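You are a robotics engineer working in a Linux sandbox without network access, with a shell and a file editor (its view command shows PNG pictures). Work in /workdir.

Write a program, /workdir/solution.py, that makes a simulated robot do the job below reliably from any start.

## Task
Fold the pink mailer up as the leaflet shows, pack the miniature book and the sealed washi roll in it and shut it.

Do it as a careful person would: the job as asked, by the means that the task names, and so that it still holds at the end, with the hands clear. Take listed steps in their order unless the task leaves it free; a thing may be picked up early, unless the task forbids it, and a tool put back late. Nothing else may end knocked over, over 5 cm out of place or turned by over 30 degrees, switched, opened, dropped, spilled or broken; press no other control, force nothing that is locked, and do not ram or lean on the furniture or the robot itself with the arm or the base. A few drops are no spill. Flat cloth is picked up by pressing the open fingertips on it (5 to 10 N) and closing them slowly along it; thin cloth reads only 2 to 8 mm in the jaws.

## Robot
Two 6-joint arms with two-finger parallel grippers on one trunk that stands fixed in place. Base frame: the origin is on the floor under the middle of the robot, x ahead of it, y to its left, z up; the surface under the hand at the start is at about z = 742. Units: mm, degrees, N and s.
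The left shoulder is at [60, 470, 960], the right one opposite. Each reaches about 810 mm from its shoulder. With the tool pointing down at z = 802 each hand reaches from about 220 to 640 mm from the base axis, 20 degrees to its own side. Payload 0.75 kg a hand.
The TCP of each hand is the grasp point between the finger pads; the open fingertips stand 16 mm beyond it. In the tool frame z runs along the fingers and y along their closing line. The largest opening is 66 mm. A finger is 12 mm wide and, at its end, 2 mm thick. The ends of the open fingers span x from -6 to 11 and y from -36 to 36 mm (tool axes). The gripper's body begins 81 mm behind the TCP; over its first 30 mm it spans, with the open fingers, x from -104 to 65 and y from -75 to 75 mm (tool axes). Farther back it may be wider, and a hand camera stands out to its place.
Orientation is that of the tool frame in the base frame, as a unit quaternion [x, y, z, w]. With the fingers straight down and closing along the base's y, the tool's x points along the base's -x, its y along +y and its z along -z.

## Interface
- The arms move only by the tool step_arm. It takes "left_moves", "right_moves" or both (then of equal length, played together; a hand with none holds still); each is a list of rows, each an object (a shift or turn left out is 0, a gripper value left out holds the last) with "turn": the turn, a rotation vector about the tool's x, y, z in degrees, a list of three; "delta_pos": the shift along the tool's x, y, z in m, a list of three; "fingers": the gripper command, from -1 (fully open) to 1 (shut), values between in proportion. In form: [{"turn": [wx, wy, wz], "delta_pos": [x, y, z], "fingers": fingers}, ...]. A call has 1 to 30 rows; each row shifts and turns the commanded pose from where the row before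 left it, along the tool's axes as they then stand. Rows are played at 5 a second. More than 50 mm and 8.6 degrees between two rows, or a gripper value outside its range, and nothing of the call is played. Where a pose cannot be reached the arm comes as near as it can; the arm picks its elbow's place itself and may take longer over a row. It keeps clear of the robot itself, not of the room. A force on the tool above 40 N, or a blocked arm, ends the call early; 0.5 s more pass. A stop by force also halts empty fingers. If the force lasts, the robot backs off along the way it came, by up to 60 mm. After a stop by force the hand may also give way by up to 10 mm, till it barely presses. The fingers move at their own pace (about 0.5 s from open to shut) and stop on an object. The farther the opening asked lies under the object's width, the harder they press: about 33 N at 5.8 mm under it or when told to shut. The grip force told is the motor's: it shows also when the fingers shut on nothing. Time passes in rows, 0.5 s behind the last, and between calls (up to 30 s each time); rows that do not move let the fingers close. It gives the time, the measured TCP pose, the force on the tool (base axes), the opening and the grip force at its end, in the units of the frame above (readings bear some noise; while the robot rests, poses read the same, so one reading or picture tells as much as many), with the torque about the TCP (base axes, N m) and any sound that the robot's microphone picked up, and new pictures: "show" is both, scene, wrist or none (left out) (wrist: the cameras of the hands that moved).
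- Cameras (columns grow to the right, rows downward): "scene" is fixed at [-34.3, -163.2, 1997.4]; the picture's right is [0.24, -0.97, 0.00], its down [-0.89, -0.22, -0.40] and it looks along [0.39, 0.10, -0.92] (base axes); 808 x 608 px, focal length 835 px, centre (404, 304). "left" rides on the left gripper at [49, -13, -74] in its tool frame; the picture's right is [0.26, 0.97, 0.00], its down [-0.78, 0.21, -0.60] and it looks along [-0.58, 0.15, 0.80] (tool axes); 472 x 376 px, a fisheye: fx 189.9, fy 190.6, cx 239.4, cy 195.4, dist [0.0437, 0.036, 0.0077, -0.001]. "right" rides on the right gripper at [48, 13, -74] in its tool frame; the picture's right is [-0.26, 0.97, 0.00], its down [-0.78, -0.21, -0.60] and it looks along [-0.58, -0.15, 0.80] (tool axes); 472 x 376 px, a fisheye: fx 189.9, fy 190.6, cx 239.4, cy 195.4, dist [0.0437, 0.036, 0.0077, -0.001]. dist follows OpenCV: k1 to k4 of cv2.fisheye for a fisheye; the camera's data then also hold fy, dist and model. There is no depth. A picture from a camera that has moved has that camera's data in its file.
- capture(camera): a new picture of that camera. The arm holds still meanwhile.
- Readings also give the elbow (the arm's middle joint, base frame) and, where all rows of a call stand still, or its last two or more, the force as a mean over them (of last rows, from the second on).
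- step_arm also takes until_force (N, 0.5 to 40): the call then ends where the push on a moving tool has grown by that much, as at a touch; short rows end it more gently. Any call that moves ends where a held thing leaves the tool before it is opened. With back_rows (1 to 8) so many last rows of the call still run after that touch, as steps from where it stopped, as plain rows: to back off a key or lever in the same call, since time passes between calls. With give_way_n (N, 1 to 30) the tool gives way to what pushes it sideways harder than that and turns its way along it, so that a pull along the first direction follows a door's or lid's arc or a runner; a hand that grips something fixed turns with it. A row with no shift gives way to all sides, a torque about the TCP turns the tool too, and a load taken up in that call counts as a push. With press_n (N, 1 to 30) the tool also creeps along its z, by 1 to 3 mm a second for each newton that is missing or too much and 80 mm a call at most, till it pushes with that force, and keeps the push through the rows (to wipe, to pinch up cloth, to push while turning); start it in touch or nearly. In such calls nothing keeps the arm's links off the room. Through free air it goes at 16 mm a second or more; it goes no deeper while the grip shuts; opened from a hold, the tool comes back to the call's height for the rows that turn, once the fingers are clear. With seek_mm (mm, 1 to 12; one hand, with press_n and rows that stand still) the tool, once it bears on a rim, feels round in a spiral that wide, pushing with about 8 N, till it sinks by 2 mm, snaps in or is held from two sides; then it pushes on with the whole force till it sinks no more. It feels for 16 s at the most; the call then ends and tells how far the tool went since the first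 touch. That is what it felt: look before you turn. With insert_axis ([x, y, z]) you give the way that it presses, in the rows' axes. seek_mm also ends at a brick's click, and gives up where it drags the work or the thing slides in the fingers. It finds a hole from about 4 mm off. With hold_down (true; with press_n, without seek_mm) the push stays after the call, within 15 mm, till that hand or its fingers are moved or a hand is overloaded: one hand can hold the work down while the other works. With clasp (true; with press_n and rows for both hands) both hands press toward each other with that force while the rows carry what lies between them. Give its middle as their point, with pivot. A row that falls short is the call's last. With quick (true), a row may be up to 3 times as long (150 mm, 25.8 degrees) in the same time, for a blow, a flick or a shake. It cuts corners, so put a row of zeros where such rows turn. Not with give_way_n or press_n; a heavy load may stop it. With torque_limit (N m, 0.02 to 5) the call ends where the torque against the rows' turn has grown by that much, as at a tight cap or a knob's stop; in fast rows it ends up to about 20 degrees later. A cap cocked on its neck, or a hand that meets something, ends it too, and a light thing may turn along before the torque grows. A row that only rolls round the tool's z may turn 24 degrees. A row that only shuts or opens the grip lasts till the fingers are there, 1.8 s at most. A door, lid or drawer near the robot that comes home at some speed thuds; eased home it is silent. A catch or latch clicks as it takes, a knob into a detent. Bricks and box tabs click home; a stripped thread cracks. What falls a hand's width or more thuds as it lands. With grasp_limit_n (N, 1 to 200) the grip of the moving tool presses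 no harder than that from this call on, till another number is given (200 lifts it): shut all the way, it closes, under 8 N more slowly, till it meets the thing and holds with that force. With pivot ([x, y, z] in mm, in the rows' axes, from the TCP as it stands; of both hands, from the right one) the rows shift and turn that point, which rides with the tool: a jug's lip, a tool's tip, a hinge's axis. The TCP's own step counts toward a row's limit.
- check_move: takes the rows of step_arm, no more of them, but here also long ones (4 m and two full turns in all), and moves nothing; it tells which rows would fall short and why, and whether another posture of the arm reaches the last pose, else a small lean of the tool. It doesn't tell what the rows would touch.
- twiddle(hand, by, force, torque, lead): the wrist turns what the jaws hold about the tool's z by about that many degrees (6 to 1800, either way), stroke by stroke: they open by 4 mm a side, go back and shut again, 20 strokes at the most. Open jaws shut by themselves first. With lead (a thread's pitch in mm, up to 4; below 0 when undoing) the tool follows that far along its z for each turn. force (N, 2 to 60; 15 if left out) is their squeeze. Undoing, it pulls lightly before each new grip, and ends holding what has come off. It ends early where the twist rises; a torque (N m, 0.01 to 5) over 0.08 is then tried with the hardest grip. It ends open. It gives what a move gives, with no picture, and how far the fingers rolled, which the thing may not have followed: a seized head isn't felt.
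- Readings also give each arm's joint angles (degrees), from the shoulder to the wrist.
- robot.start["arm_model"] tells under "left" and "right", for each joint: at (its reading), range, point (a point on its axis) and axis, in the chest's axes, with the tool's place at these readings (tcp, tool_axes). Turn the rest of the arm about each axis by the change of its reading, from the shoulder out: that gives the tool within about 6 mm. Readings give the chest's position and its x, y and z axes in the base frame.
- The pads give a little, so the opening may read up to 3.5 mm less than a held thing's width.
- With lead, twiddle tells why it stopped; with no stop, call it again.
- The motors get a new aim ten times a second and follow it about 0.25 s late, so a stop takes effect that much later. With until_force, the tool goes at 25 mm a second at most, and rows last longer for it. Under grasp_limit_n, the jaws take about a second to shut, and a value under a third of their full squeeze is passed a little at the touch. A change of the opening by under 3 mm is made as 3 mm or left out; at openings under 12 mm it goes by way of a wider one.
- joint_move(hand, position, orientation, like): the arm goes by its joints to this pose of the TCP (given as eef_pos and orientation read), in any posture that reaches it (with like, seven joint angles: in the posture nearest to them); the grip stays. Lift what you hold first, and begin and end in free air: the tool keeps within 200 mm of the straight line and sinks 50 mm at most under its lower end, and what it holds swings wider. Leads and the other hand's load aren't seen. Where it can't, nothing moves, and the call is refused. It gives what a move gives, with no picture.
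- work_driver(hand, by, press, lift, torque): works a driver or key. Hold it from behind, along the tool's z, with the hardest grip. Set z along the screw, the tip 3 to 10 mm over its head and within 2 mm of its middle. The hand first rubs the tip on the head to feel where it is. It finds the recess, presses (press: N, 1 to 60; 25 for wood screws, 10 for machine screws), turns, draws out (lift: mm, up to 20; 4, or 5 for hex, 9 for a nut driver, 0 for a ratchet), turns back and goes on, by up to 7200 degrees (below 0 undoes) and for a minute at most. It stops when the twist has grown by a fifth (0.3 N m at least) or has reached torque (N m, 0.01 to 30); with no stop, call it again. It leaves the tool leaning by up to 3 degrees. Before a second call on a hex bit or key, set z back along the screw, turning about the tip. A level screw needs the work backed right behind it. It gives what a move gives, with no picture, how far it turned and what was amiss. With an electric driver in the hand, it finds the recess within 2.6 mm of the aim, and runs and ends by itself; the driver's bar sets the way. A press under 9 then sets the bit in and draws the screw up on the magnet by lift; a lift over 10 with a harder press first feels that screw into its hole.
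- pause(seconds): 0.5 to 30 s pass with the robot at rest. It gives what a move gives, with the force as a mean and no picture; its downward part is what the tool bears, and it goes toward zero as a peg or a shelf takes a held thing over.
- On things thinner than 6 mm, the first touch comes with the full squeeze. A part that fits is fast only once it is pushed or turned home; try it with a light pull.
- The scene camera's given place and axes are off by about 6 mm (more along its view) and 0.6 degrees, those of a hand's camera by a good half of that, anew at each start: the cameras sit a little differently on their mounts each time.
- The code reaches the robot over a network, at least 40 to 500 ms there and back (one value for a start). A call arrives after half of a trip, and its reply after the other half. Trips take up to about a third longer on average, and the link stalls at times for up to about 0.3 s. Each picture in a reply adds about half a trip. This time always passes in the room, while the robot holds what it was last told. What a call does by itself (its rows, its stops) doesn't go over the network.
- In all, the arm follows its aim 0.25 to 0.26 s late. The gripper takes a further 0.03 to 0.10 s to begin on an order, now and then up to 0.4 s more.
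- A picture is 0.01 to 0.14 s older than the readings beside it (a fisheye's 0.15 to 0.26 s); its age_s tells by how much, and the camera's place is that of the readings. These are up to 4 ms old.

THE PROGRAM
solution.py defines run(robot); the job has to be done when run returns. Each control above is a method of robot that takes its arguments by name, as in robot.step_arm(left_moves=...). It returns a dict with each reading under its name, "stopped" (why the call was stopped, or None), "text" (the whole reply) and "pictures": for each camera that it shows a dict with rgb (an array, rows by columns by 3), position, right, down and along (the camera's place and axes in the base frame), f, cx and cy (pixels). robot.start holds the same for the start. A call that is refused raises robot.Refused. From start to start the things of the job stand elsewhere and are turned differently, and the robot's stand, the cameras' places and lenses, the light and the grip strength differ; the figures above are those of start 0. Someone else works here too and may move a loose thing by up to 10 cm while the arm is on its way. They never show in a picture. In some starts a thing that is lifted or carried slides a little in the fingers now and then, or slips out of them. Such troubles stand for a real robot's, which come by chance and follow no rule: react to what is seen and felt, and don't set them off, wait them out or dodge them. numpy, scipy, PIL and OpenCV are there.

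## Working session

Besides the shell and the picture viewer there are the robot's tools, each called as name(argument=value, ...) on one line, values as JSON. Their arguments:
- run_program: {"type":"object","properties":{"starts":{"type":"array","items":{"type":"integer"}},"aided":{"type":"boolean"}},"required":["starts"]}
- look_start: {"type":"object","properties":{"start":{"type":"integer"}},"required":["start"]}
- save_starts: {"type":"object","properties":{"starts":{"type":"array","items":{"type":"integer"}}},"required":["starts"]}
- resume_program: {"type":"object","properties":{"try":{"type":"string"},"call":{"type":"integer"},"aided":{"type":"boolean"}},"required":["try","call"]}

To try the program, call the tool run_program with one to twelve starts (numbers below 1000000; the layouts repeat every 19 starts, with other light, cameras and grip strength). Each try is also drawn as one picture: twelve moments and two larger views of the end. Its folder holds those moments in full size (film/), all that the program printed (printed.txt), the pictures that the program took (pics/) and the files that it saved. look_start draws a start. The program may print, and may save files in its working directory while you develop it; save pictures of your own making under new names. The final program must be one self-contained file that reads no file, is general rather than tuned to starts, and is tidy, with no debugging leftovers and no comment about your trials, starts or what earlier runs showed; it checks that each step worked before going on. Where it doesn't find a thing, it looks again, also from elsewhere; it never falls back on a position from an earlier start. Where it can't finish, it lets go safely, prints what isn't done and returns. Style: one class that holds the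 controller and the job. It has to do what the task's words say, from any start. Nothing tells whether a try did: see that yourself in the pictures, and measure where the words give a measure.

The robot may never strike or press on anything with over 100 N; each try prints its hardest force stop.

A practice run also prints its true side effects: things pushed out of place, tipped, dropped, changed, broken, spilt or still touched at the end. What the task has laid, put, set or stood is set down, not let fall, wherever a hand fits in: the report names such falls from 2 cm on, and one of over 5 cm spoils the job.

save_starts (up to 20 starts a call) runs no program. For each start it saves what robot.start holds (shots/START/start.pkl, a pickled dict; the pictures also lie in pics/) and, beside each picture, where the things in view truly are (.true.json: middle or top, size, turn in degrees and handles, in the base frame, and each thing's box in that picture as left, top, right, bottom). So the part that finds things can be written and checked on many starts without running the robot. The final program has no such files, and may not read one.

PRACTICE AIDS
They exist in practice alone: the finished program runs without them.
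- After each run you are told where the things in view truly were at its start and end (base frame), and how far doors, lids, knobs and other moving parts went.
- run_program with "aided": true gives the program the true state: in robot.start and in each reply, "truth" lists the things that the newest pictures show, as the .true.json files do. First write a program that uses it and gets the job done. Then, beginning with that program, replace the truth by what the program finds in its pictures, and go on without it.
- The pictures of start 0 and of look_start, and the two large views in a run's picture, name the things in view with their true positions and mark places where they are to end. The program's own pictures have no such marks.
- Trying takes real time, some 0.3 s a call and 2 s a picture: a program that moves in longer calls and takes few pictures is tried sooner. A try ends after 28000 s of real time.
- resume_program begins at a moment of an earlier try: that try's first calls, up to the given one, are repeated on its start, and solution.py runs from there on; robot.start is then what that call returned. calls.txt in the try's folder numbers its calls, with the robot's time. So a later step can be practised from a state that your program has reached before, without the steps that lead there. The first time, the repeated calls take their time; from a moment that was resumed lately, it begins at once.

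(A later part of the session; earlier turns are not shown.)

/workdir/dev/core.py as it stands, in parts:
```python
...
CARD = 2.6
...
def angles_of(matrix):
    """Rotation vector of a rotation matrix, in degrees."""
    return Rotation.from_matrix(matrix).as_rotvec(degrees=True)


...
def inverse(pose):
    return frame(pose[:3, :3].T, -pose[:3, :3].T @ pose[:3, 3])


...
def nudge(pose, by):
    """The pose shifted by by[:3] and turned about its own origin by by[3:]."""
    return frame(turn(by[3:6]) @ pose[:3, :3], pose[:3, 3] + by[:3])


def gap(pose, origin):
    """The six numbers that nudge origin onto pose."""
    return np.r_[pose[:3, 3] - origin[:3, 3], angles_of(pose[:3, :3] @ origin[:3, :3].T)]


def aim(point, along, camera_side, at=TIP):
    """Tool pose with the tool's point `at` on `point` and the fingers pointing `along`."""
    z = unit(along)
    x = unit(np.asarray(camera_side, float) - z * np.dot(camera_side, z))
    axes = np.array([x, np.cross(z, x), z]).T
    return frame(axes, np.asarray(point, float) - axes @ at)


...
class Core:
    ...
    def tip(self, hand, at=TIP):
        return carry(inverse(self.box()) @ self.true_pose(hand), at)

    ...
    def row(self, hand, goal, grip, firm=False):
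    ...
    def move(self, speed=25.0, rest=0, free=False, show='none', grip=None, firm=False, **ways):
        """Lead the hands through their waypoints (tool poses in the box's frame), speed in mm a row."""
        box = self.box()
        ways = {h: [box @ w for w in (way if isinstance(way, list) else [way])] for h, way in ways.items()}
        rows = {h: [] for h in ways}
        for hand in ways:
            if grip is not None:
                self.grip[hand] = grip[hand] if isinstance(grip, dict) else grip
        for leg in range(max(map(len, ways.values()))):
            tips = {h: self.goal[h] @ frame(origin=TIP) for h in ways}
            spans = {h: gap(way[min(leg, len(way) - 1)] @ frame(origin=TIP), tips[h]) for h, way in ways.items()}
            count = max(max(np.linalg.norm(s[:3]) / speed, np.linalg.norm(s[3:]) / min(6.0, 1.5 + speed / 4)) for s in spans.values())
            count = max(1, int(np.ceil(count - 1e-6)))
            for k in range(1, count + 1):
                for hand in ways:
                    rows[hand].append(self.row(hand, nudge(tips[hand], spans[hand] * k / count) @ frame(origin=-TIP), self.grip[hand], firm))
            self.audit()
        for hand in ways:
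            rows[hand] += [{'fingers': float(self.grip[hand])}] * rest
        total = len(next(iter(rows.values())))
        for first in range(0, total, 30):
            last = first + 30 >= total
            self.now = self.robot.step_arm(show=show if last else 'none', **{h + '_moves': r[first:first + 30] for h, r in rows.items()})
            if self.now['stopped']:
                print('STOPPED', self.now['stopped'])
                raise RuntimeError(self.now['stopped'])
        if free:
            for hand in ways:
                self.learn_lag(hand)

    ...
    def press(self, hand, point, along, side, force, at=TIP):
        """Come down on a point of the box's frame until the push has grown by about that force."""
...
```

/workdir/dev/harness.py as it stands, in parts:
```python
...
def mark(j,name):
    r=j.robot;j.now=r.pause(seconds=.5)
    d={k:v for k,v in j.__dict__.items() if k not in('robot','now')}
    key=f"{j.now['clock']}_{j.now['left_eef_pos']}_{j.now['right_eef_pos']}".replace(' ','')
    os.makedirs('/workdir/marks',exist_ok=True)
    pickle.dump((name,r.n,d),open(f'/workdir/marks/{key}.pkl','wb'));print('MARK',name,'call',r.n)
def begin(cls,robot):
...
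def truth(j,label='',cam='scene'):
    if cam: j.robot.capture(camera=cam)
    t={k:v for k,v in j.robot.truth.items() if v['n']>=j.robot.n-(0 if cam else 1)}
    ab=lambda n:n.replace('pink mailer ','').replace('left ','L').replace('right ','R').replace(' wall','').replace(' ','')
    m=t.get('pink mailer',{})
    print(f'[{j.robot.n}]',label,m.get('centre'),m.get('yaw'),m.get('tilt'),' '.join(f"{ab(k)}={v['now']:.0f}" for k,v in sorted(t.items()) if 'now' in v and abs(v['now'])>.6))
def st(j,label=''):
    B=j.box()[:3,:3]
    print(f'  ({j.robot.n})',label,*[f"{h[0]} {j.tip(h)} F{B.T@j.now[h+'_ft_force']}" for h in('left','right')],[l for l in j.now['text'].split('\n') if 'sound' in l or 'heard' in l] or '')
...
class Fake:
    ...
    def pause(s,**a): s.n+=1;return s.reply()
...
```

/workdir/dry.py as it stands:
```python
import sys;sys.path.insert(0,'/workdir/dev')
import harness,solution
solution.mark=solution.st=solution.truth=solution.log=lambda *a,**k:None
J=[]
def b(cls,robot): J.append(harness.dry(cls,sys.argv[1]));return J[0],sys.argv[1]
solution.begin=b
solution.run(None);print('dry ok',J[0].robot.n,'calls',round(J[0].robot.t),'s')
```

View /workdir/tmp/leaf.png

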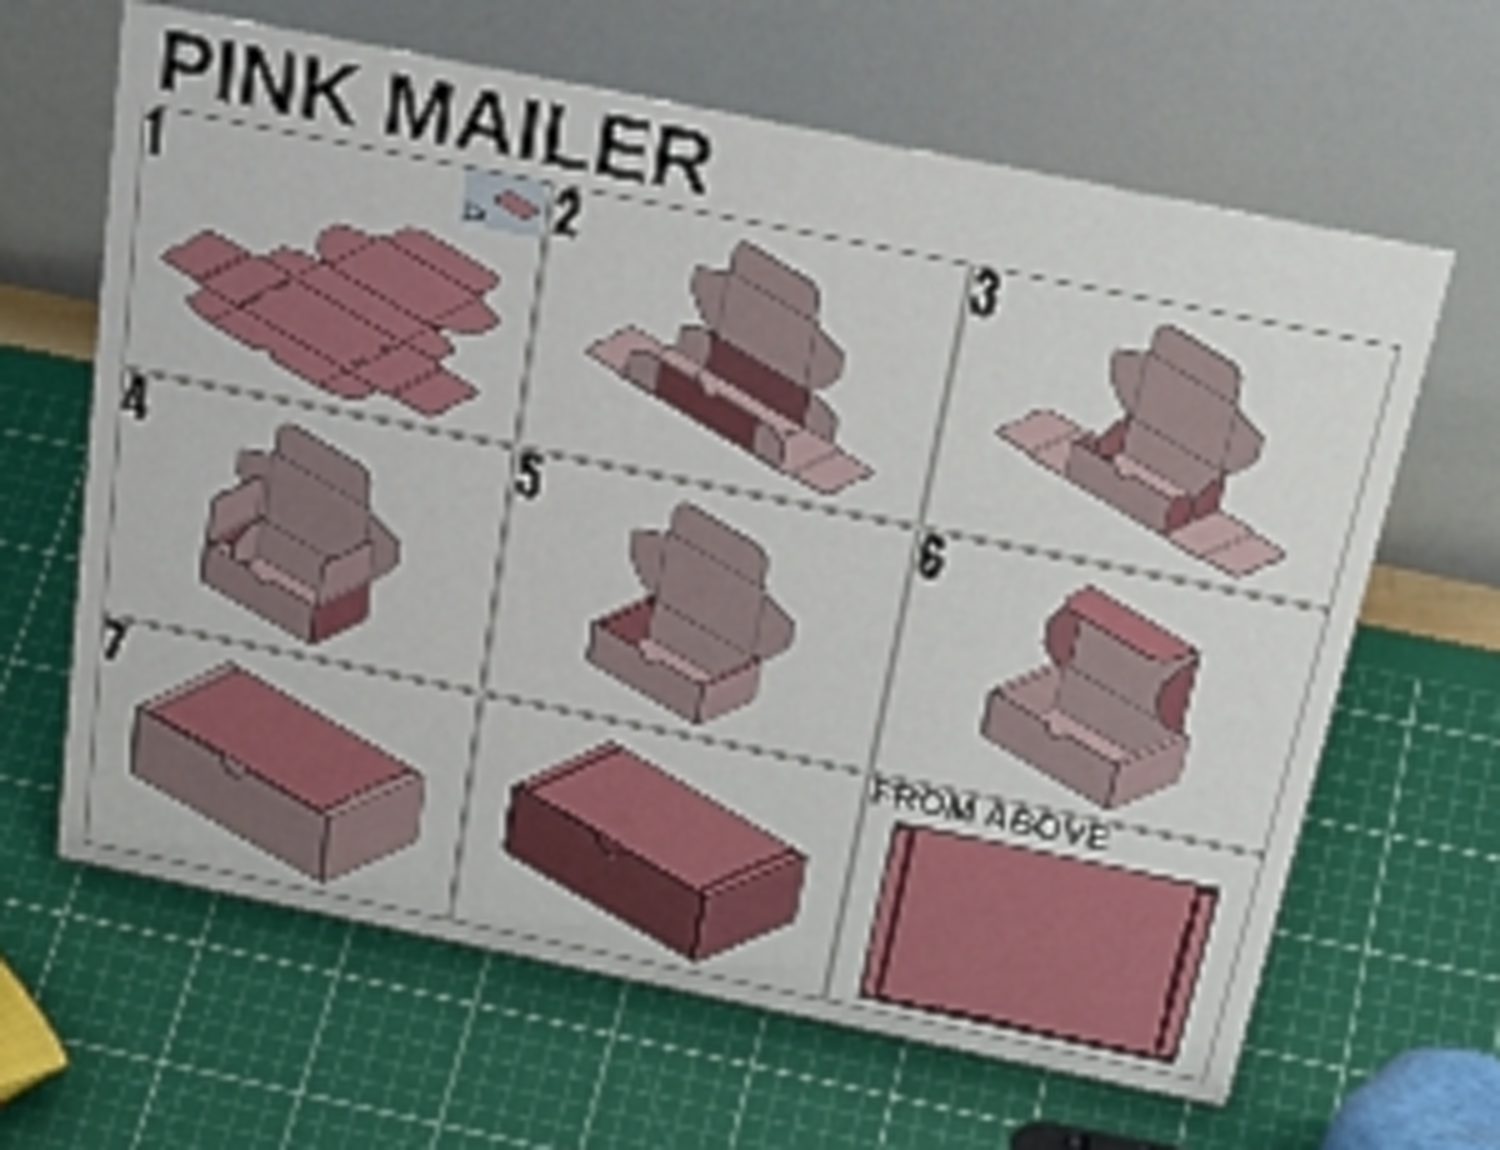

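```bash
cd /workdir && cat > solution.py <<'EOF'
import sys; sys.path.insert(0,'/workdir/dev')
from core import *
from harness import *
import re
def run(robot):
    j,at=begin(Core,robot)
    j.move(left=aim([0,400,250],[0,0,-1],[-1,0,0]))
    def chk(h,X):
        c=j.command[h];g=gap(X,c);rows=[];p=c
        P=[nudge(c,g*k/2) for k in (1,2)]+[nudge(X,np.r_[-8*k,0,0,0,0,0]) for k in range(1,29)]
        for Y in P:
            D=inverse(p)@Y;p=Y
            rows.append({'delta_pos':(D[:3,3]/1000).tolist(),'turn':angles_of(D[:3,:3]).tolist()})
        t=j.robot.check_move(**{h+'_moves':rows})['text']
        m=re.findall(r'\(row (\d+): ([^;]*);( short by [\d.]+)?',t)
        if not m: return 'ok'
        k=int(m[0][0])
        return f"{350-8*(k-2)+float(m[0][2].split()[-1]) if m[0][2] else 350-8*(k-2):.0f}{'' if 'body' in m[0][1] else '?'}"
    for name,side in (('-x',[-1,0,0]),('-x-y',[-1,-1,0]),('-y',[0,-1,0]),('-x+y',[-1,1,0]),('x-y',[1,-1,0])):
      for y,z in ((-150,744),(0,744),(0,810),(-300,744)):
        o=[]
        for al in ([0,0,-1],[.5,0,-.87],[-.5,0,-.87],[0,.5,-.87],[0,-.5,-.87],[0,.77,-.64]):
            o.append(chk('right',aim([350,y,z],al,side)))
        print(name,y,z,o)
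EOF
```

```text
(no output)
```

resume_program(try="runs/006_start10", call=10, aided=true)

```text
start 10: the program ran to its end; ended at 49 s after 121 calls; force stops 0; side effects: none; picture: runs/012_start10/film.png
truly, at the start (base frame, mm): pink mailer middle [316.0, 61.0, 743.0], turned -92.0 degrees; miniature book middle [476.0, -193.0, 751.0], turned 166.0 degrees; pink mailer inside top [320.0, 61.0, 745.0], turned -92.0 degrees; sealed washi roll middle [553.0, 236.0, 750.0], turned -68.0 degrees; pink mailer left inner wall middle [322.0, 244.0, 743.0], turned to 0.0 degrees (shut 90.0, open 0.0); pink mailer left wall top middle [321.0, 212.0, 743.0], turned to 0.0 degrees (shut 90.0, open 0.0); pink mailer left back ear middle [402.0, 167.0, 743.0], turned to 0.0 degrees (shut 90.0, open 0.0); pink mailer left outer wall middle [320.0, 179.0, 743.0], turned to -0.0 degrees (shut 90.0, open 0.0); folded blue t-shirt middle [369.0, 420.0, 773.0], turned -89.0 degrees; pink mailer left lid wing middle [485.0, 154.0, 743.0], turned to 0.0 degrees (shut 90.0, open 0.0); pink mailer left front ear middle [238.0, 172.0, 743.0], turned to -0.0 degrees (shut 90.0, open 0.0); folded blue t-shirt middle [379.0, 424.0, 752.0], turned -91.0 degrees; pink mailer right wall top middle [311.0, -90.0, 743.0], turned to 0.0 degrees (shut 90.0, open 0.0); pink mailer right inner wall middle [310.0, -122.0, 743.0], turned to 0.0 degrees (shut 90.0, open 0.0); pink mailer right outer wall middle [312.0, -57.0, 743.0], turned to -0.0 degrees (shut 90.0, open 0.0); pink mailer right back ear middle [395.0, -50.0, 743.0], turned to 0.0 degrees (shut 90.0, open 0.0)
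truly, at the end (base frame, mm): pink mailer middle [316.0, 61.0, 743.0], turned -92.0 degrees; miniature book middle [476.0, -193.0, 751.0], turned 166.0 degrees; pink mailer inside top [320.0, 61.0, 745.0], turned -92.0 degrees; sealed washi roll middle [553.0, 236.0, 750.0], turned -68.0 degrees; pink mailer right back ear middle [395.0, -50.0, 743.0], turned to 0.0 degrees (shut 90.0, open 0.0); pink mailer right lid wing middle [479.0, -43.0, 743.0], turned to 0.0 degrees (shut 90.0, open 0.0); pink mailer right outer wall middle [312.0, -57.0, 743.0], turned to -0.0 degrees (shut 90.0, open 0.0); pink mailer right wall top middle [311.0, -90.0, 743.0], turned to 0.0 degrees (shut 90.0, open 0.0); pink mailer right inner wall middle [310.0, -122.0, 743.0], turned to 0.0 degrees (shut 90.0, open 0.0); pink mailer back wall middle [400.0, 59.0, 743.0], turned to -0.0 degrees (shut 90.0, open 0.0); pink mailer lid middle [482.0, 56.0, 743.0], turned to -0.0 degrees (shut 90.0, open 0.0); pink mailer right front ear middle [231.0, -45.0, 743.0], turned to -0.0 degrees (shut 90.0, open 0.0); folded blue t-shirt middle [369.0, 420.0, 773.0], turned -89.0 degrees; pink mailer tuck flap middle [560.0, 53.0, 743.0], turned to -0.0 degrees (shut 90.0, open 0.0); pink mailer front wall middle [233.0, 64.0, 743.0], turned to 0.0 degrees (shut 90.0, open 0.0); folded blue t-shirt middle [379.0, 424.0, 752.0], turned -91.0 degrees
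truly, parts that move: pink mailer left inner wall turns from 90 (shut) to 0 (open) degrees: 0 at the start, 0 to 0 on the way, 0 at the end; pink mailer left wall top turns from 90 (shut) to 0 (open) degrees: 0 at the start, 0 to 0 on the way, 0 at the end; pink mailer left back ear turns from 90 (shut) to 0 (open) degrees: 0 at the start, 0 to 0 on the way, 0 at the end; pink mailer left outer wall turns from 90 (shut) to 0 (open) degrees: -0 at the start, -0 to -0 on the way, -0 at the end; pink mailer left lid wing turns from 90 (shut) to 0 (open) degrees: 0 at the start, 0 to 0 on the way, 0 at the end; pink mailer left front ear turns from 90 (shut) to 0 (open) degrees: -0 at the start, -0 to -0 on the way, -0 at the end; pink mailer right wall top turns from 90 (shut) to 0 (open) degrees: 0 at the start, 0 to 0 on the way, 0 at the end; pink mailer right inner wall turns from 90 (shut) to 0 (open) degrees: 0 at the start, 0 to 0 on the way, 0 at the end
RESUME cal 0.4
-x -150 744 ['234', '281', '175', '239', '241', '241']
-x 0 744 ['235', '280', '367?', '240', '386?', '241']
-x 0 810 ['189', '207', '358?', '202', '374?', '203']
-x -300 744 ['233', '281', '175', '238', '241', '239']
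-x-y -150 744 ['241', '291', '202', '235', '237', '238']
-x-y 0 744 ['241', '291', '367?', '235', '389?', '237']
-x-y 0 810 ['218', '260', '358?', '210', '377?', '203']
-x-y -300 744 ['241', '291', '202', '235', '237', '237']
-y -150 744 ['253', '299', '208', '253', '254', '253']
-y 0 744 ['253', '299', '366?', '254', '394?', '254']
-y 0 810 ['224', '258', '358?', '229', '381?', '238']
-y -300 744 ['253', '299', '208', '253', '254', '280?']
-x+y -150 744 ['239', '290', '202', '236', '235', '228']
-x+y 0 744 ['240', '290', '367?', '236', '383?', '228']
-x+y 0 810 ['220', '261', '359?', '225', '373?', '230']
-x+y -300 744 ['239', '388?', '202', '236', '235', '228']
x-y -150 744 ['246', '323', '203', '256?', '278', '404?']
x-y 0 744 ['246', '323', '367?', '245', '404?', '379?']
x-y 0 810 ['220', '264', '357?', '228', '389?', '351?']
x-y -300 744 ['246', '323', '203', '365?', '278', '447?']
```

```bash
cd /workdir
python3 - <<'EOF'
import re
s=open('/workdir/dev/core.py').read()
s=s.replace("""            if self.now['stopped']:
                print('STOPPED', self.now['stopped'])
                raise RuntimeError(self.now['stopped'])
""","""            trouble = self.now['stopped'] or [v for k, v in self.now.items() if 'out of reach' in k]
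            if trouble:
                print('STOPPED', trouble)
                raise RuntimeError(trouble)
""")
open('/workdir/dev/core.py','w').write(s)
EOF
cat > solution.py <<'EOF'
import sys; sys.path.insert(0,'/workdir/dev')
from core import *
from harness import *
def run(robot):
    j,at=begin(Core,robot)
    sn=lambda a:np.sin(np.radians(a));cs=lambda a:np.cos(np.radians(a))
    F=np.array([2.5,-33,16.])
    def R(v,z,a): return aim([78,v,z],[0,sn(a),-cs(a)],[-1,0,0],F)
    print(R(0,0,40)[:3,:3])
    j.move(free=True,grip={'left':1,'right':-1},left=aim([35,50,50],[0,-.5,-1],[-1,0,0]),right=R(-140,50,45));st(j,'pre')
    print(j.press('left',[35,50,CARD],[0,-.5,-1],[-1,0,0],10));st(j)
    h,p=j.press('right',[78,-139,0],[0,sn(45),-cs(45)],[-1,0,0],3,F);st(j,(h,p,j.tip('right',F)))
    mark(j,'down')
    for v,z in ((-137,h),(-135,h+.5),(-133,h+1),(-131,h+2),(-129,h+4),(-127,h+8),(-122,13),(-116,18)):
        j.move(speed=2,right=R(v,z,45));st(j,(v,z,j.tip('right',F)))
    truth(j,cam='right')
    way=lambda b:R(-85-35*cs(b),35*sn(b)+1,45 if b<100 else max(10,45-(b-100)))
    for ang in (30,60,90,110,130,145):
        j.move(speed=5,right=[way(b) for b in np.arange(max(30,ang-60),ang+1,5)]);st(j,ang);truth(j,'held',cam='right')
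        j.move(speed=8,right=[way(b) for b in np.arange(ang,max(ang-61,19),-10)]);truth(j,'back',cam='right')
    j.robot.pause(seconds=10);truth(j,'wait',cam='right')
    j.robot.pause(seconds=30);truth(j,'wait',cam='right')
EOF
python3 dry.py cal
```

```text
[[-1.   0.   0. ]
 [ 0.   0.8  0.6]
 [ 0.   0.6 -0.8]]
(np.float64(-3.9333333333333598), np.float64(10.000000000000114))
CLOSE 8 [ 42. 100.]
CLOSE 8 [ 42. 100.]
CLOSE 8 [ 42. 100.]
CLOSE 3 [ 42. 103.]
CLOSE 4 [ 42. 101.]
CLOSE 4 [42. 98.]
CLOSE 4 [42. 98.]
CLOSE 3 [ 42. 103.]
dry ok 35 calls 55 s
```

```bash
cd /workdir && sed -i 's/\[35,50,50\],\[0,-.5,-1\]/[35,68,50],[0,-.6,-1]/; s/\[35,50,CARD\],\[0,-.5,-1\]/[35,68,CARD],[0,-.6,-1]/' solution.py && python3 dry.py cal
```

```text
[[-1.   0.   0. ]
 [ 0.   0.8  0.6]
 [ 0.   0.6 -0.8]]
(np.float64(-3.93333333333342), np.float64(10.000000000000114))
dry ok 35 calls 55 s
```

resume_program(try="runs/006_start10", call=10, aided=true)

```text
start 10: the program ran to its end; ended at 131 s after 49 calls; force stops 0; side effects: mailer is still touched; picture: runs/013_start10/film.png
truly, at the start (base frame, mm): pink mailer middle [316.0, 61.0, 743.0], turned -92.0 degrees; miniature book middle [476.0, -193.0, 751.0], turned 166.0 degrees; pink mailer inside top [320.0, 61.0, 745.0], turned -92.0 degrees; sealed washi roll middle [553.0, 236.0, 750.0], turned -68.0 degrees; pink mailer left inner wall middle [322.0, 244.0, 743.0], turned to 0.0 degrees (shut 90.0, open 0.0); pink mailer left wall top middle [321.0, 212.0, 743.0], turned to 0.0 degrees (shut 90.0, open 0.0); pink mailer left back ear middle [402.0, 167.0, 743.0], turned to 0.0 degrees (shut 90.0, open 0.0); pink mailer left outer wall middle [320.0, 179.0, 743.0], turned to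 -0.0 degrees (shut 90.0, open 0.0); folded blue t-shirt middle [369.0, 420.0, 773.0], turned -89.0 degrees; pink mailer left lid wing middle [485.0, 154.0, 743.0], turned to 0.0 degrees (shut 90.0, open 0.0); pink mailer left front ear middle [238.0, 172.0, 743.0], turned to -0.0 degrees (shut 90.0, open 0.0); folded blue t-shirt middle [379.0, 424.0, 752.0], turned -91.0 degrees; pink mailer right wall top middle [311.0, -90.0, 743.0], turned to 0.0 degrees (shut 90.0, open 0.0); pink mailer right inner wall middle [310.0, -122.0, 743.0], turned to 0.0 degrees (shut 90.0, open 0.0); pink mailer right outer wall middle [312.0, -57.0, 743.0], turned to -0.0 degrees (shut 90.0, open 0.0); pink mailer right back ear middle [395.0, -50.0, 743.0], turned to 0.0 degrees (shut 90.0, open 0.0)
truly, at the end (base frame, mm): pink mailer middle [326.0, 57.0, 743.0], turned -88.0 degrees; miniature book middle [476.0, -193.0, 751.0], turned 166.0 degrees; pink mailer inside top [330.0, 57.0, 745.0], turned -88.0 degrees; sealed washi roll middle [553.0, 236.0, 750.0], turned -68.0 degrees; pink mailer left back ear middle [404.0, 169.0, 744.0], turned to 0.0 degrees (shut 90.0, open 0.0); pink mailer left outer wall middle [321.0, 175.0, 744.0], turned to 0.0 degrees (shut 90.0, open 0.0); pink mailer right back ear middle [413.0, -48.0, 744.0], turned to 0.0 degrees (shut 90.0, open 0.0); pink mailer left wall top middle [320.0, 207.0, 744.0], turned to -0.0 degrees (shut 90.0, open 0.0); pink mailer back wall middle [410.0, 60.0, 743.0], turned to 0.0 degrees (shut 90.0, open 0.0); pink mailer right outer wall middle [331.0, -61.0, 744.0], turned to -0.0 degrees (shut 90.0, open 0.0); pink mailer left inner wall middle [318.0, 240.0, 744.0], turned to -0.0 degrees (shut 90.0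, open 0.0); pink mailer right wall top middle [333.0, -94.0, 744.0], turned to 0.0 degrees (shut 90.0, open 0.0); pink mailer left front ear middle [239.0, 162.0, 744.0], turned to 0.0 degrees (shut 90.0, open 0.0); pink mailer right lid wing middle [496.0, -35.0, 744.0], turned to 0.0 degrees (shut 90.0, open 0.0); pink mailer left lid wing middle [488.0, 162.0, 744.0], turned to 0.0 degrees (shut 90.0, open 0.0); pink mailer front wall middle [243.0, 53.0, 744.0], turned to 0.0 degrees (shut 90.0, open 0.0)
truly, parts that move: pink mailer left inner wall turns from 90 (shut) to 0 (open) degrees: 0 at the start, 0 to 0 on the way, -0 at the end; pink mailer left wall top turns from 90 (shut) to 0 (open) degrees: 0 at the start, 0 to 0 on the way, -0 at the end; pink mailer left back ear turns from 90 (shut) to 0 (open) degrees: 0 at the start, 0 to 0 on the way, 0 at the end; pink mailer left outer wall turns from 90 (shut) to 0 (open) degrees: -0 at the start, -0 to -0 on the way, 0 at the end; pink mailer left lid wing turns from 90 (shut) to 0 (open) degrees: 0 at the start, 0 to 0 on the way, 0 at the end; pink mailer left front ear turns from 90 (shut) to 0 (open) degrees: -0 at the start, -0 to -0 on the way, 0 at the end; pink mailer right wall top turns from 90 (shut) to 0 (open) degrees: 0 at the start, 0 to 0 on the way, 0 at the end; pink mailer right inner wall turns from 90 (shut) to 0 (open) degrees: 0 at the start, 0 to 0 on the way, -0 at the end
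ay([  81. , -136.9,    4.5])) l [36.7 64.5  3.8] F[-5.4  4.  10.2] r [  81.  -113.8   28. ] F[-1.7 -3.4  4.9] 
MARK down call 22
  (23) (-137, np.float64(1.8445838057188482), array([  80.7, -137.4,    3.2])) l [36.9 64.5  3.7] F[-5.   4.2 11.2] r [  81.  -114.1   26.5] F[-2.1 -3.9  0.6] 
  (24) (-135, np.float64(2.344583805718848), array([  80.2, -137.3,    2.7])) l [37.  64.2  3.9] F[-5.   5.4 10.7] r [  80.3 -113.8   25.9] F[-1.3 -2.9  2.5] 
  (25) (-133, np.float64(2.844583805718848), array([  80. , -137.3,    2.5])) l [37.1 64.2  4. ] F[-5.3  4.5 11.2] r [  80.3 -113.8   25.6] F[-2.6 -5.4  2.9] 
  (26) (-131, np.float64(3.844583805718848), array([  81.4, -136.8,    2.4])) l [37.4 64.1  4. ] F[-3.2  4.   9.8] r [  81.7 -113.3   25.6] F[-3.4 -8.   4.2] 
  (27) (-129, np.float64(5.844583805718848), array([  82.8, -136.1,    3.3])) l [37.7 64.2  4.1] F[-3.7  3.1 10.8] r [  83.3 -112.5   26.3] F[-0.7 -5.5 -1.1] 
  (28) (-127, np.float64(9.844583805718848), array([  84.6, -134.9,    6.4])) l [38.  64.3  4.1] F[-3.7  3.9  9.7] r [  85.  -111.3   29.5] F[ 0.9 -3.7 -4.7] 
  (29) (-122, 13, array([  86.4, -134.1,    8.7])) l [38.1 64.5  4.1] F[-3.6  4.6 11.3] r [  86.8 -110.4   31.6] F[ 0.6 -7.2 -3.3] 
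  (30) (-116, 18, array([  89.9, -132.1,   12.6])) l [38.7 64.9  4.1] F[-4.4  4.6 11.1] r [  90.6 -108.3   35.4] F[ 1.  -7.5 -2.6] 
[31]  [324.0, 58.0, 743.0] -88.0 0 Rbackear=10
  (32) 30 l [38.6 65.   3.9] F[-4.   4.9 11.5] r [  91.4 -107.8   36.1] F[ 2.5 -7.6 -2.9] 
[33] held [324.0, 58.0, 743.0] -88.0 0 Rbackear=10
[35] back [325.0, 58.0, 743.0] -87.0 0 
  (36) 60 l [39.1 64.9  4. ] F[-2.7  3.3 10.4] r [ 76.1 -80.2  51.6] F[-0.2 -0.2 -3.3] 
[37] held [326.0, 58.0, 743.0] -87.0 0 
[39] back [326.0, 58.0, 743.0] -88.0 0 
  (40) 90 l [39.4 64.8  3.6] F[-2.2  3.9 10.6] r [ 75.8 -61.7  59. ] F[-4.6 -4.2  2.1] 
[41] held [326.0, 58.0, 743.0] -88.0 0 
[43] back [326.0, 57.0, 743.0] -88.0 0 
  (44) 110 l [39.5 64.6  3.6] F[-2.   2.7  9.7] r [ 75.2 -44.8  52.6] F[-4.8 -4.7  0.9] 
[45] held [326.0, 57.0, 743.0] -88.0 0 
[47] back [326.0, 57.0, 743.0] -88.0 0 
  (48) 130 l [39.6 64.4  3.6] F[-1.6  2.9 10.5] r [ 77.4 -31.1  36.4] F[-4.1 -7.   1.3] 
[49] held [326.0, 57.0, 743.0] -88.0 0 
[51] back [326.0, 57.0, 743.0] -88.0 0 
  (52) 145 l [39.7 64.3  3.6] F[-1.7  2.2  9.5] r [ 76.7 -23.2  28.6] F[-5.9 -8.7  0.9] 
[53] held [326.0, 57.0, 743.0] -88.0 0 
[55] back [326.0, 57.0, 743.0] -88.0 0 
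[57] wait [326.0, 57.0, 743.0] -88.0 0 
[59] wait [326.0, 57.0, 743.0] -88.0 0
```

```bash
cd /workdir && head -8 runs/013_start10/printed.txt; ls runs/013_start10/pics runs/013_start10/film; cat > tmp/mont.py <<'EOF'
import sys,cv2,numpy as np
# usage: mont.py out cols scale files...
out,cols,sc=sys.argv[1],int(sys.argv[2]),float(sys.argv[3])
ims=[]
for f in sys.argv[4:]:
    im=cv2.imread(f);im=cv2.resize(im,None,fx=sc,fy=sc,interpolation=cv2.INTER_CUBIC if sc>1 else cv2.INTER_AREA)
    cv2.putText(im,f.split('/')[-1],(5,18),0,.55,(0,255,255),2);ims.append(im)
h=max(i.shape[0] for i in ims);w=max(i.shape[1] for i in ims)
rows=(len(ims)+cols-1)//cols
M=np.zeros((h*rows,w*cols,3),np.uint8)
for k,i in enumerate(ims): M[k//cols*h:k//cols*h+i.shape[0],k%cols*w:k%cols*w+i.shape[1]]=i
cv2.imwrite(out,M)
EOF
python3 tmp/mont.py tmp/a.png 2 1.4 $(ls runs/013_start10/pics/*right.png | head -5 | tail -4)
```

```text
RESUME cal 0.4
[[-1.   0.   0. ]
 [ 0.   0.8  0.6]
 [ 0.   0.6 -0.8]]
  (11) pre l [32.7 68.4 47.7] F[-3.   2.5  0.5] r [  79.  -117.1   72. ] F[0.8 0.7 2.8] 
(np.float64(-3.1177071972590547), 9.299999999999999)
  (18)  l [36.2 64.8  3.9] F[-6.1  4.8 12.2] r [  77.4 -118.    70.2] F[ 0.4 -0.1  1.2] 
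  (21) (np.float64(1.8445838057188482), 3.1000000000000005, array([  81. , -136.9,    4.5])) l [36.7 64.5  3.8] F[-5.4  4.  10.2] r [  81.  -113.8   28. ] F[-1.7 -3.4  4.9] 
runs/013_start10/film:
00_25s.png
01_31s.png
02_36s.png
03_46s.png
04_51s.png
05_57s.png
06_62s.png
07_69s.png
08_77s.png
09_100s.png
10_131s.png
11_131s.png

runs/013_start10/pics:
042_right.json
042_right.png
044_right.json
044_right.png
046_right.json
046_right.png
048_right.json
048_right.png
051_right.json
051_right.png
054_right.json
054_right.png
056_right.json
056_right.png
059_right.json
059_right.png
061_right.json
061_right.png
064_right.json
064_right.png
066_right.json
066_right.png
069_right.json
069_right.png
071_right.json
071_right.png
074_right.json
074_right.png
077_right.json
077_right.png
```

View /workdir/tmp/a.png

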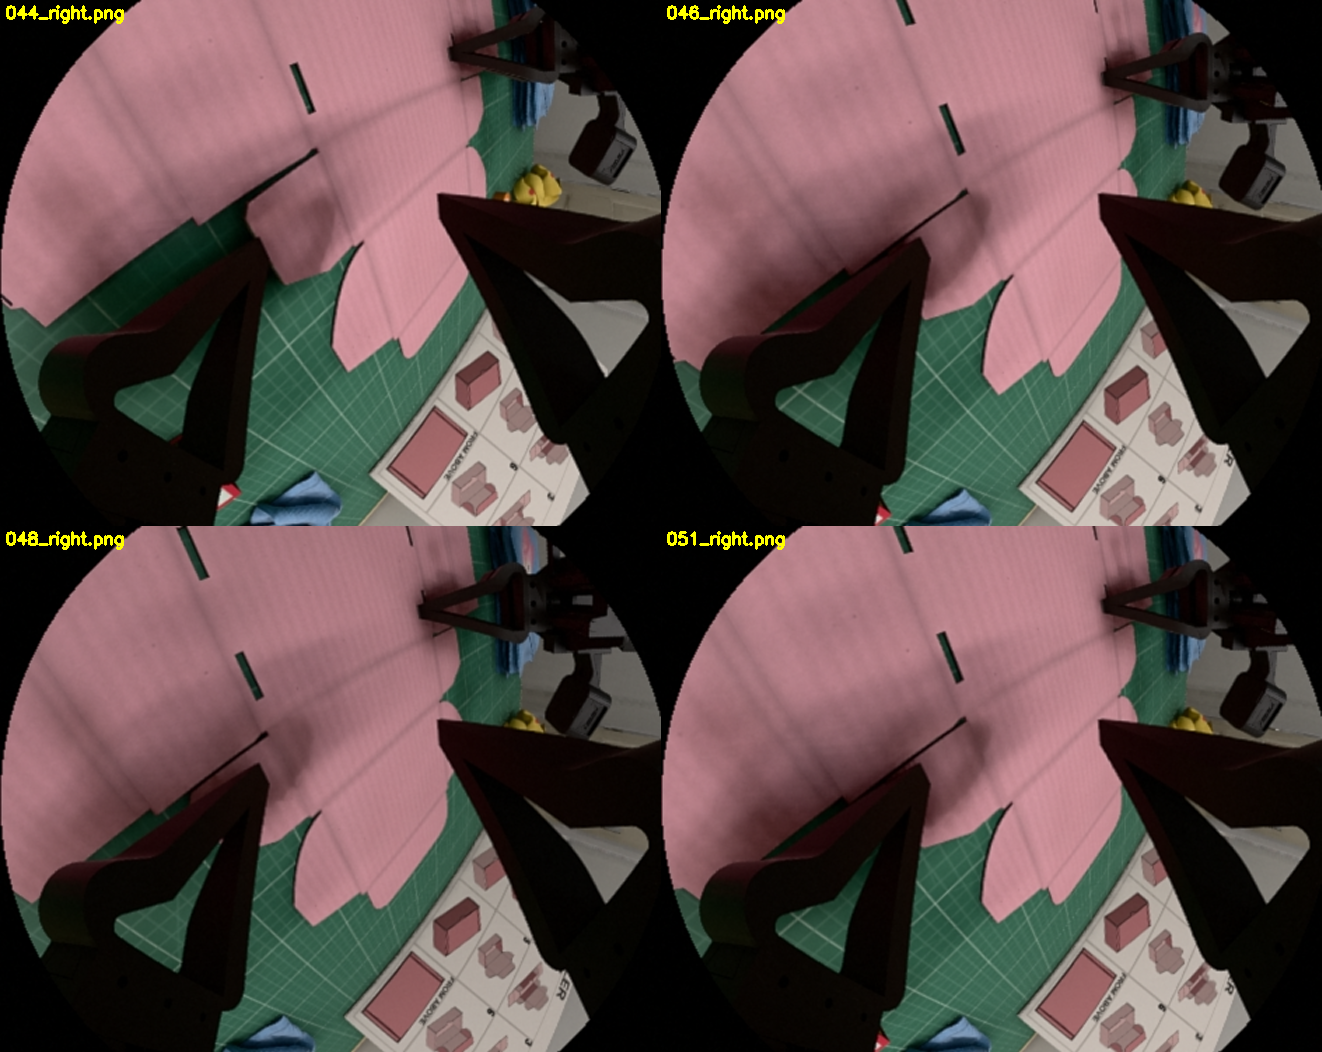

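```bash
cd /workdir && cat > solution.py <<'EOF'
import sys; sys.path.insert(0,'/workdir/dev')
from core import *
from harness import *
def run(robot):
    j,at=begin(Core,robot)
    sn=lambda a:np.sin(np.radians(a));cs=lambda a:np.cos(np.radians(a))
    F=np.array([2.5,-33,16.])
    def R(v,z,a): return aim([76,v,z],[0,sn(a),-cs(a)],[-1,0,0],F)
    A=20
    j.move(free=True,grip={'left':1,'right':-1},left=aim([78,72,50],[0,-.6,-1],[-1,0,0]),right=R(-140,50,A))
    j.press('left',[78,72,CARD],[0,-.6,-1],[-1,0,0],12)
    h,p=j.press('right',[76,-139,0],[0,sn(A),-cs(A)],[-1,0,0],3,F);st(j,(h,p,j.tip('right',F)))
    mark(j,'down')
    for v,z in ((-135,h),(-131,h+.5),(-129,h+1)):
        j.move(speed=2,right=R(v,z,A));st(j,(v,z,j.tip('right',F)))
    way=lambda b,r:R(-85-r*cs(b),r*sn(b)+h+1,min(A+b*2,50))
    last=0
    for ang in (5,10,15,20,30,40,50,60):
        j.move(speed=3,right=[way(b,44) for b in np.arange(last+5,ang+1,5)]);st(j,j.tip('right',F));truth(j,ang,cam='right');last=ang
    j.move(speed=3,right=way(60,60));truth(j,'released',cam='right')
    j.robot.pause(seconds=10);truth(j,'wait',cam='right')
EOF
python3 dry.py cal
```

```text
dry ok 26 calls 30 s
```

resume_program(try="runs/006_start10", call=10, aided=true)

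```text
start 10: the program ran to its end; ended at 76 s after 38 calls; force stops 0; side effects: mailer back is still touched; picture: runs/014_start10/film.png
truly, at the start (base frame, mm): pink mailer middle [316.0, 61.0, 743.0], turned -92.0 degrees; miniature book middle [476.0, -193.0, 751.0], turned 166.0 degrees; pink mailer inside top [320.0, 61.0, 745.0], turned -92.0 degrees; sealed washi roll middle [553.0, 236.0, 750.0], turned -68.0 degrees; pink mailer left inner wall middle [322.0, 244.0, 743.0], turned to 0.0 degrees (shut 90.0, open 0.0); pink mailer left wall top middle [321.0, 212.0, 743.0], turned to 0.0 degrees (shut 90.0, open 0.0); pink mailer left back ear middle [402.0, 167.0, 743.0], turned to 0.0 degrees (shut 90.0, open 0.0); pink mailer left outer wall middle [320.0, 179.0, 743.0], turned to -0.0 degrees (shut 90.0, open 0.0); folded blue t-shirt middle [369.0, 420.0, 773.0], turned -89.0 degrees; pink mailer left lid wing middle [485.0, 154.0, 743.0], turned to 0.0 degrees (shut 90.0, open 0.0); pink mailer left front ear middle [238.0, 172.0, 743.0], turned to -0.0 degrees (shut 90.0, open 0.0); folded blue t-shirt middle [379.0, 424.0, 752.0], turned -91.0 degrees; pink mailer right wall top middle [311.0, -90.0, 743.0], turned to 0.0 degrees (shut 90.0, open 0.0); pink mailer right inner wall middle [310.0, -122.0, 743.0], turned to 0.0 degrees (shut 90.0, open 0.0); pink mailer right outer wall middle [312.0, -57.0, 743.0], turned to -0.0 degrees (shut 90.0, open 0.0); pink mailer right back ear middle [395.0, -50.0, 743.0], turned to 0.0 degrees (shut 90.0, open 0.0)
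truly, at the end (base frame, mm): pink mailer middle [322.0, 57.0, 744.0], turned -91.0 degrees; miniature book middle [476.0, -193.0, 751.0], turned 166.0 degrees; pink mailer inside top [326.0, 57.0, 745.0], turned -91.0 degrees; sealed washi roll middle [553.0, 236.0, 750.0], turned -68.0 degrees; pink mailer left back ear middle [406.0, 164.0, 744.0], turned to 0.0 degrees (shut 90.0, open 0.0); pink mailer back wall middle [406.0, 56.0, 743.0], turned to -0.0 degrees (shut 90.0, open 0.0); pink mailer right back ear middle [403.0, -53.0, 744.0], turned to 0.4 degrees (shut 90.0, open 0.0); pink mailer left lid wing middle [490.0, 153.0, 744.0], turned to 0.0 degrees (shut 90.0, open 0.0); pink mailer left outer wall middle [324.0, 175.0, 744.0], turned to 0.0 degrees (shut 90.0, open 0.0); pink mailer left wall top middle [325.0, 208.0, 744.0], turned to -0.0 degrees (shut 90.0, open 0.0); pink mailer right outer wall middle [321.0, -61.0, 744.0], turned to -0.0 degrees (shut 90.0, open 0.0); pink mailer lid middle [488.0, 54.0, 744.0], turned to 0.0 degrees (shut 90.0, open 0.0); pink mailer right wall top middle [320.0, -94.0, 744.0], turned to 0.0 degrees (shut 90.0, open 0.0); pink mailer right lid wing middle [487.0, -44.0, 744.0], turned to 0.0 degrees (shut 90.0, open 0.0); pink mailer left inner wall middle [325.0, 240.0, 744.0], turned to -0.0 degrees (shut 90.0, open 0.0); pink mailer right inner wall middle [320.0, -126.0, 744.0], turned to 0.0 degrees (shut 90.0, open 0.0)
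truly, parts that move: pink mailer left inner wall turns from 90 (shut) to 0 (open) degrees: 0 at the start, 0 to 0 on the way, -0 at the end; pink mailer left wall top turns from 90 (shut) to 0 (open) degrees: 0 at the start, 0 to 0 on the way, -0 at the end; pink mailer left back ear turns from 90 (shut) to 0 (open) degrees: 0 at the start, 0 to 0 on the way, 0 at the end; pink mailer left outer wall turns from 90 (shut) to 0 (open) degrees: -0 at the start, -0 to -0 on the way, 0 at the end; pink mailer left lid wing turns from 90 (shut) to 0 (open) degrees: 0 at the start, 0 to 0 on the way, 0 at the end; pink mailer left front ear turns from 90 (shut) to 0 (open) degrees: -0 at the start, -0 to -0 on the way, -0 at the end; pink mailer right wall top turns from 90 (shut) to 0 (open) degrees: 0 at the start, 0 to 0 on the way, 0 at the end; pink mailer right inner wall turns from 90 (shut) to 0 (open) degrees: 0 at the start, 0 to 0 on the way, 0 at the end
RESUME cal 0.4
  (24) (np.float64(0.02159642191111999), 4.6, array([  75.7, -139.5,    1.5])) l [82.9 69.1  4.1] F[-5.1  4.3 12.5] r [  75.8 -108.5   12.9] F[1.7 0.3 6.3] 
MARK down call 25
  (26) (-135, np.float64(0.02159642191111999), array([  76.6, -137.8,    1.5])) l [83.1 68.9  4. ] F[-4.1  4.1 12.9] r [  77.1 -106.7   12.6] F[-5.7 -9.6  6.5] 
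  (27) (-131, np.float64(0.52159642191112), array([  77.9, -137.2,    1.3])) l [83.5 69.2  3.9] F[-5.5  4.3 12.7] r [  78.5 -106.    12.2] F[ -7.2 -12.8   8.2] 
  (28) (-129, np.float64(1.02159642191112), array([  78.9, -137.1,    1.2])) l [84.  69.5  3.9] F[-5.   5.6 13. ] r [  79.4 -105.9   12. ] F[ -6.9 -12.4   7.5] 
  (29) [  81.9 -137.1    2.4] l [84.5 69.8  4. ] F[-5.5  5.7 13.7] r [  82.  -108.3   18.5] F[ 5.5  2.  -3.3] 
[30] 5 [322.0, 58.0, 744.0] -91.0 0 Rbackear=1
  (31) [  81.7 -136.7    4.9] l [84.4 69.8  3.9] F[-5.7  6.3 13.6] r [  81.9 -111.2   25.8] F[ 4.6 -0.4 -3.4] 
[32] 10 [321.0, 58.0, 744.0] -91.0 0 Rbackear=3
  (33) [  76.7 -128.7   13.1] l [84.5 69.7  3.9] F[-5.4  4.5 12.8] r [  76.6 -107.3   38.2] F[1.7 0.5 2.4] 
[34] 15 [322.0, 57.0, 744.0] -91.0 0 
  (35) [  75.5 -127.6   14.5] l [84.6 69.6  3.9] F[-5.3  4.1 11.9] r [  75.6 -106.2   39.7] F[ 2.2  3.  -3.4] 
[36] 20 [322.0, 57.0, 744.0] -91.0 0 
  (37) [  76.1 -123.4   21.2] l [84.7 69.5  4. ] F[-3.5  4.4 11.9] r [  76.2 -102.    46.4] F[ 1.  -1.5 -4.4] 
[38] 30 [322.0, 57.0, 744.0] -91.0 0 
  (39) [  77.  -118.7   26.7] l [84.8 69.4  4. ] F[-4.2  4.3 12.1] r [ 77.1 -97.4  51.9] F[-0.2 -0.2 -3.6] 
[40] 40 [322.0, 57.0, 744.0] -91.0 0 
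  (41) [  75.2 -113.9   33.4] l [84.8 69.3  3.9] F[-3.4  4.7 12.6] r [ 75.2 -92.5  58.5] F[ 0.6  0.2 -4.3] 
[42] 50 [322.0, 57.0, 744.0] -91.0 0 
  (43) [  74.8 -108.1   37.8] l [84.9 69.3  4. ] F[-3.9  3.8 11.8] r [ 74.8 -86.7  62.9] F[-0.4 -0.7 -3. ] 
[44] 60 [322.0, 57.0, 744.0] -91.0 0 
[46] released [322.0, 57.0, 744.0] -91.0 0 
[48] wait [322.0, 57.0, 744.0] -91.0 0
```

```bash
cd /workdir && ls runs/*/log.pkl; cat tmp/an10.py; cat runs/008_start10/solution.py | head -40; python3 -c "
import pickle
s=pickle.load(open('shots/10/start.pkl','rb'));print(s['text']);print(s['arm_model']['right'])"
```

```text
runs/003_start6/log.pkl
runs/004_start9/log.pkl
runs/008_start10/log.pkl
import sys;sys.path.insert(0,'dev')
from core import *
import pickle,glob
np.set_printoptions(precision=2,suppress=True,linewidth=200)
chain,L=pickle.load(open(sorted(glob.glob('runs/*/log.pkl'))[-1],'rb'))
j=Core.__new__(Core);j.chain=chain
for h in HANDS:
    E=[];Tq=[]
    for l in L:
        j.now=l['now'];j.state=l['state'];q=j.read_joints(h);qc,_=j.solve(h,l['cmd'][h],q)
        _,J,_=j.forward(h,q);F=np.array(j.now[h+'_ft_force']);M=np.array(j.now[h+'_torque'])
        tau=np.degrees(J[:3]).T@F/1000+J[3:].T@M
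        E.append(q-qc);Tq.append(tau)
        if h=='right' and len(E)<=25: print(l['tag'],j.tip(h).round(1),F,M,q-qc,tau)
    E=np.array(E);Tq=np.array(Tq)
    for a in (slice(0,25),slice(25,50)):
      print(h,[np.polyfit(E[a,k],Tq[a,k],1).round(2).tolist()+[np.corrcoef(E[a,k],Tq[a,k])[0,1].round(2).item()] for k in range(6)])
import sys; sys.path.insert(0,'/workdir/dev')
from core import *
from harness import *
def run(robot):
    j,at=begin(Core,robot)
    for pl,pr,al,ar in (([170,170],[-20,-240],[0,0,-1],[0,0,-1]),([110,190],[100,-190],[0,-.3,-1],[-.3,.6,-1])):
        L=lambda d:aim(np.r_[pl,0]+d,al,[-1,0,0]);R=lambda d:aim(np.r_[pr,0]+d,ar,[-1,0,0])
        j.move(free=True,grip=1,left=L([0,0,40]),right=R([0,0,40]))
        for z in (10,6,4,3,2,1,0,-1,-2,-3,-4,-5,-6):
            j.move(speed=4,rest=2,left=L([0,0,z]),right=R([0,0,z]));log(j,z)
        for d in ([2,0,-6],[4,0,-6],[0,0,-6],[-4,0,-6],[0,0,-6],[0,3,-6],[0,-3,-6],[0,0,-6],[0,0,-3],[0,0,0],[0,0,3],[0,0,6]):
            j.move(speed=4,rest=2,left=L(d),right=R(d));log(j,d)
        j.move(left=L([0,0,40]),right=R([0,0,40]))
clock: 0.0
left_eef_pos: [382.5, 250.8, 970.5]
left_orientation: [0.001, 1.0, 0.004, -0.007]
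left_ft_force: [-0.4, -0.3, -0.2]
left_torque: [-0.01, 0.0, 0.0]
left_opening: 65.9
left_grip_force: 0.0
left_joint angles: [34.2, 8.6, 0.0, 96.4, 0.0, 75.9, 34.0]
left_elbow: [146.0, 411.9, 1248.0]
right_eef_pos: [341.0, -89.2, 1027.1]
right_orientation: [-0.002, 1.0, -0.007, -0.005]
right_ft_force: [0.8, 0.3, 0.6]
right_torque: [-0.01, 0.02, 0.01]
right_opening: 65.9
right_grip_force: 0.1
right_joint angles: [53.6, 24.2, 0.0, 62.5, 0.0, 94.3, 53.3]
right_elbow: [165.1, -326.9, 1209.2]
chest position: [-0.1, 0.1, 959.9]
chest axes: [[1.0, 0.0, 0.0], [0.0, 1.0, 0.0], [0.0, 0.0, 1.0]]
{'at': [53.59, 24.19, 0.0, 62.46, 0.02, 94.35, 53.27], 'range': [[-175.0, 175.0], [-104.0, 70.0], [0.0, 0.0], [2.0, 178.0], [-175.0, 175.0], [-105.0, 126.0], [-175.0, 175.0]], 'point': [[60.0, -470.0, -48.1], [60.0, -470.0, 0.0], [60.0, -470.0, 0.0], [165.2, -327.4, 249.3], [283.7, -166.7, 261.0], [343.0, -86.3, 266.8], [341.9, -87.8, 162.1]], 'axis': [[0.0, 0.0, 1.0], [-0.8048, 0.5935, 0.0], [0.0, 0.0, 0.0], [-0.8048, 0.5935, 0.0], [0.5925, 0.8034, 0.0585], [-0.8048, 0.5935, 0.0003], [-0.0105, -0.0138, -0.9999]], 'slides': [False, False, False, False, False, False, False], 'tcp': [340.9, -89.1, 67.1], 'tool_axes': [[-0.9999, -0.0048, 0.0098], [-0.005, 0.9999, -0.0137], [-0.0097, -0.0138, -0.9999]]}
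```

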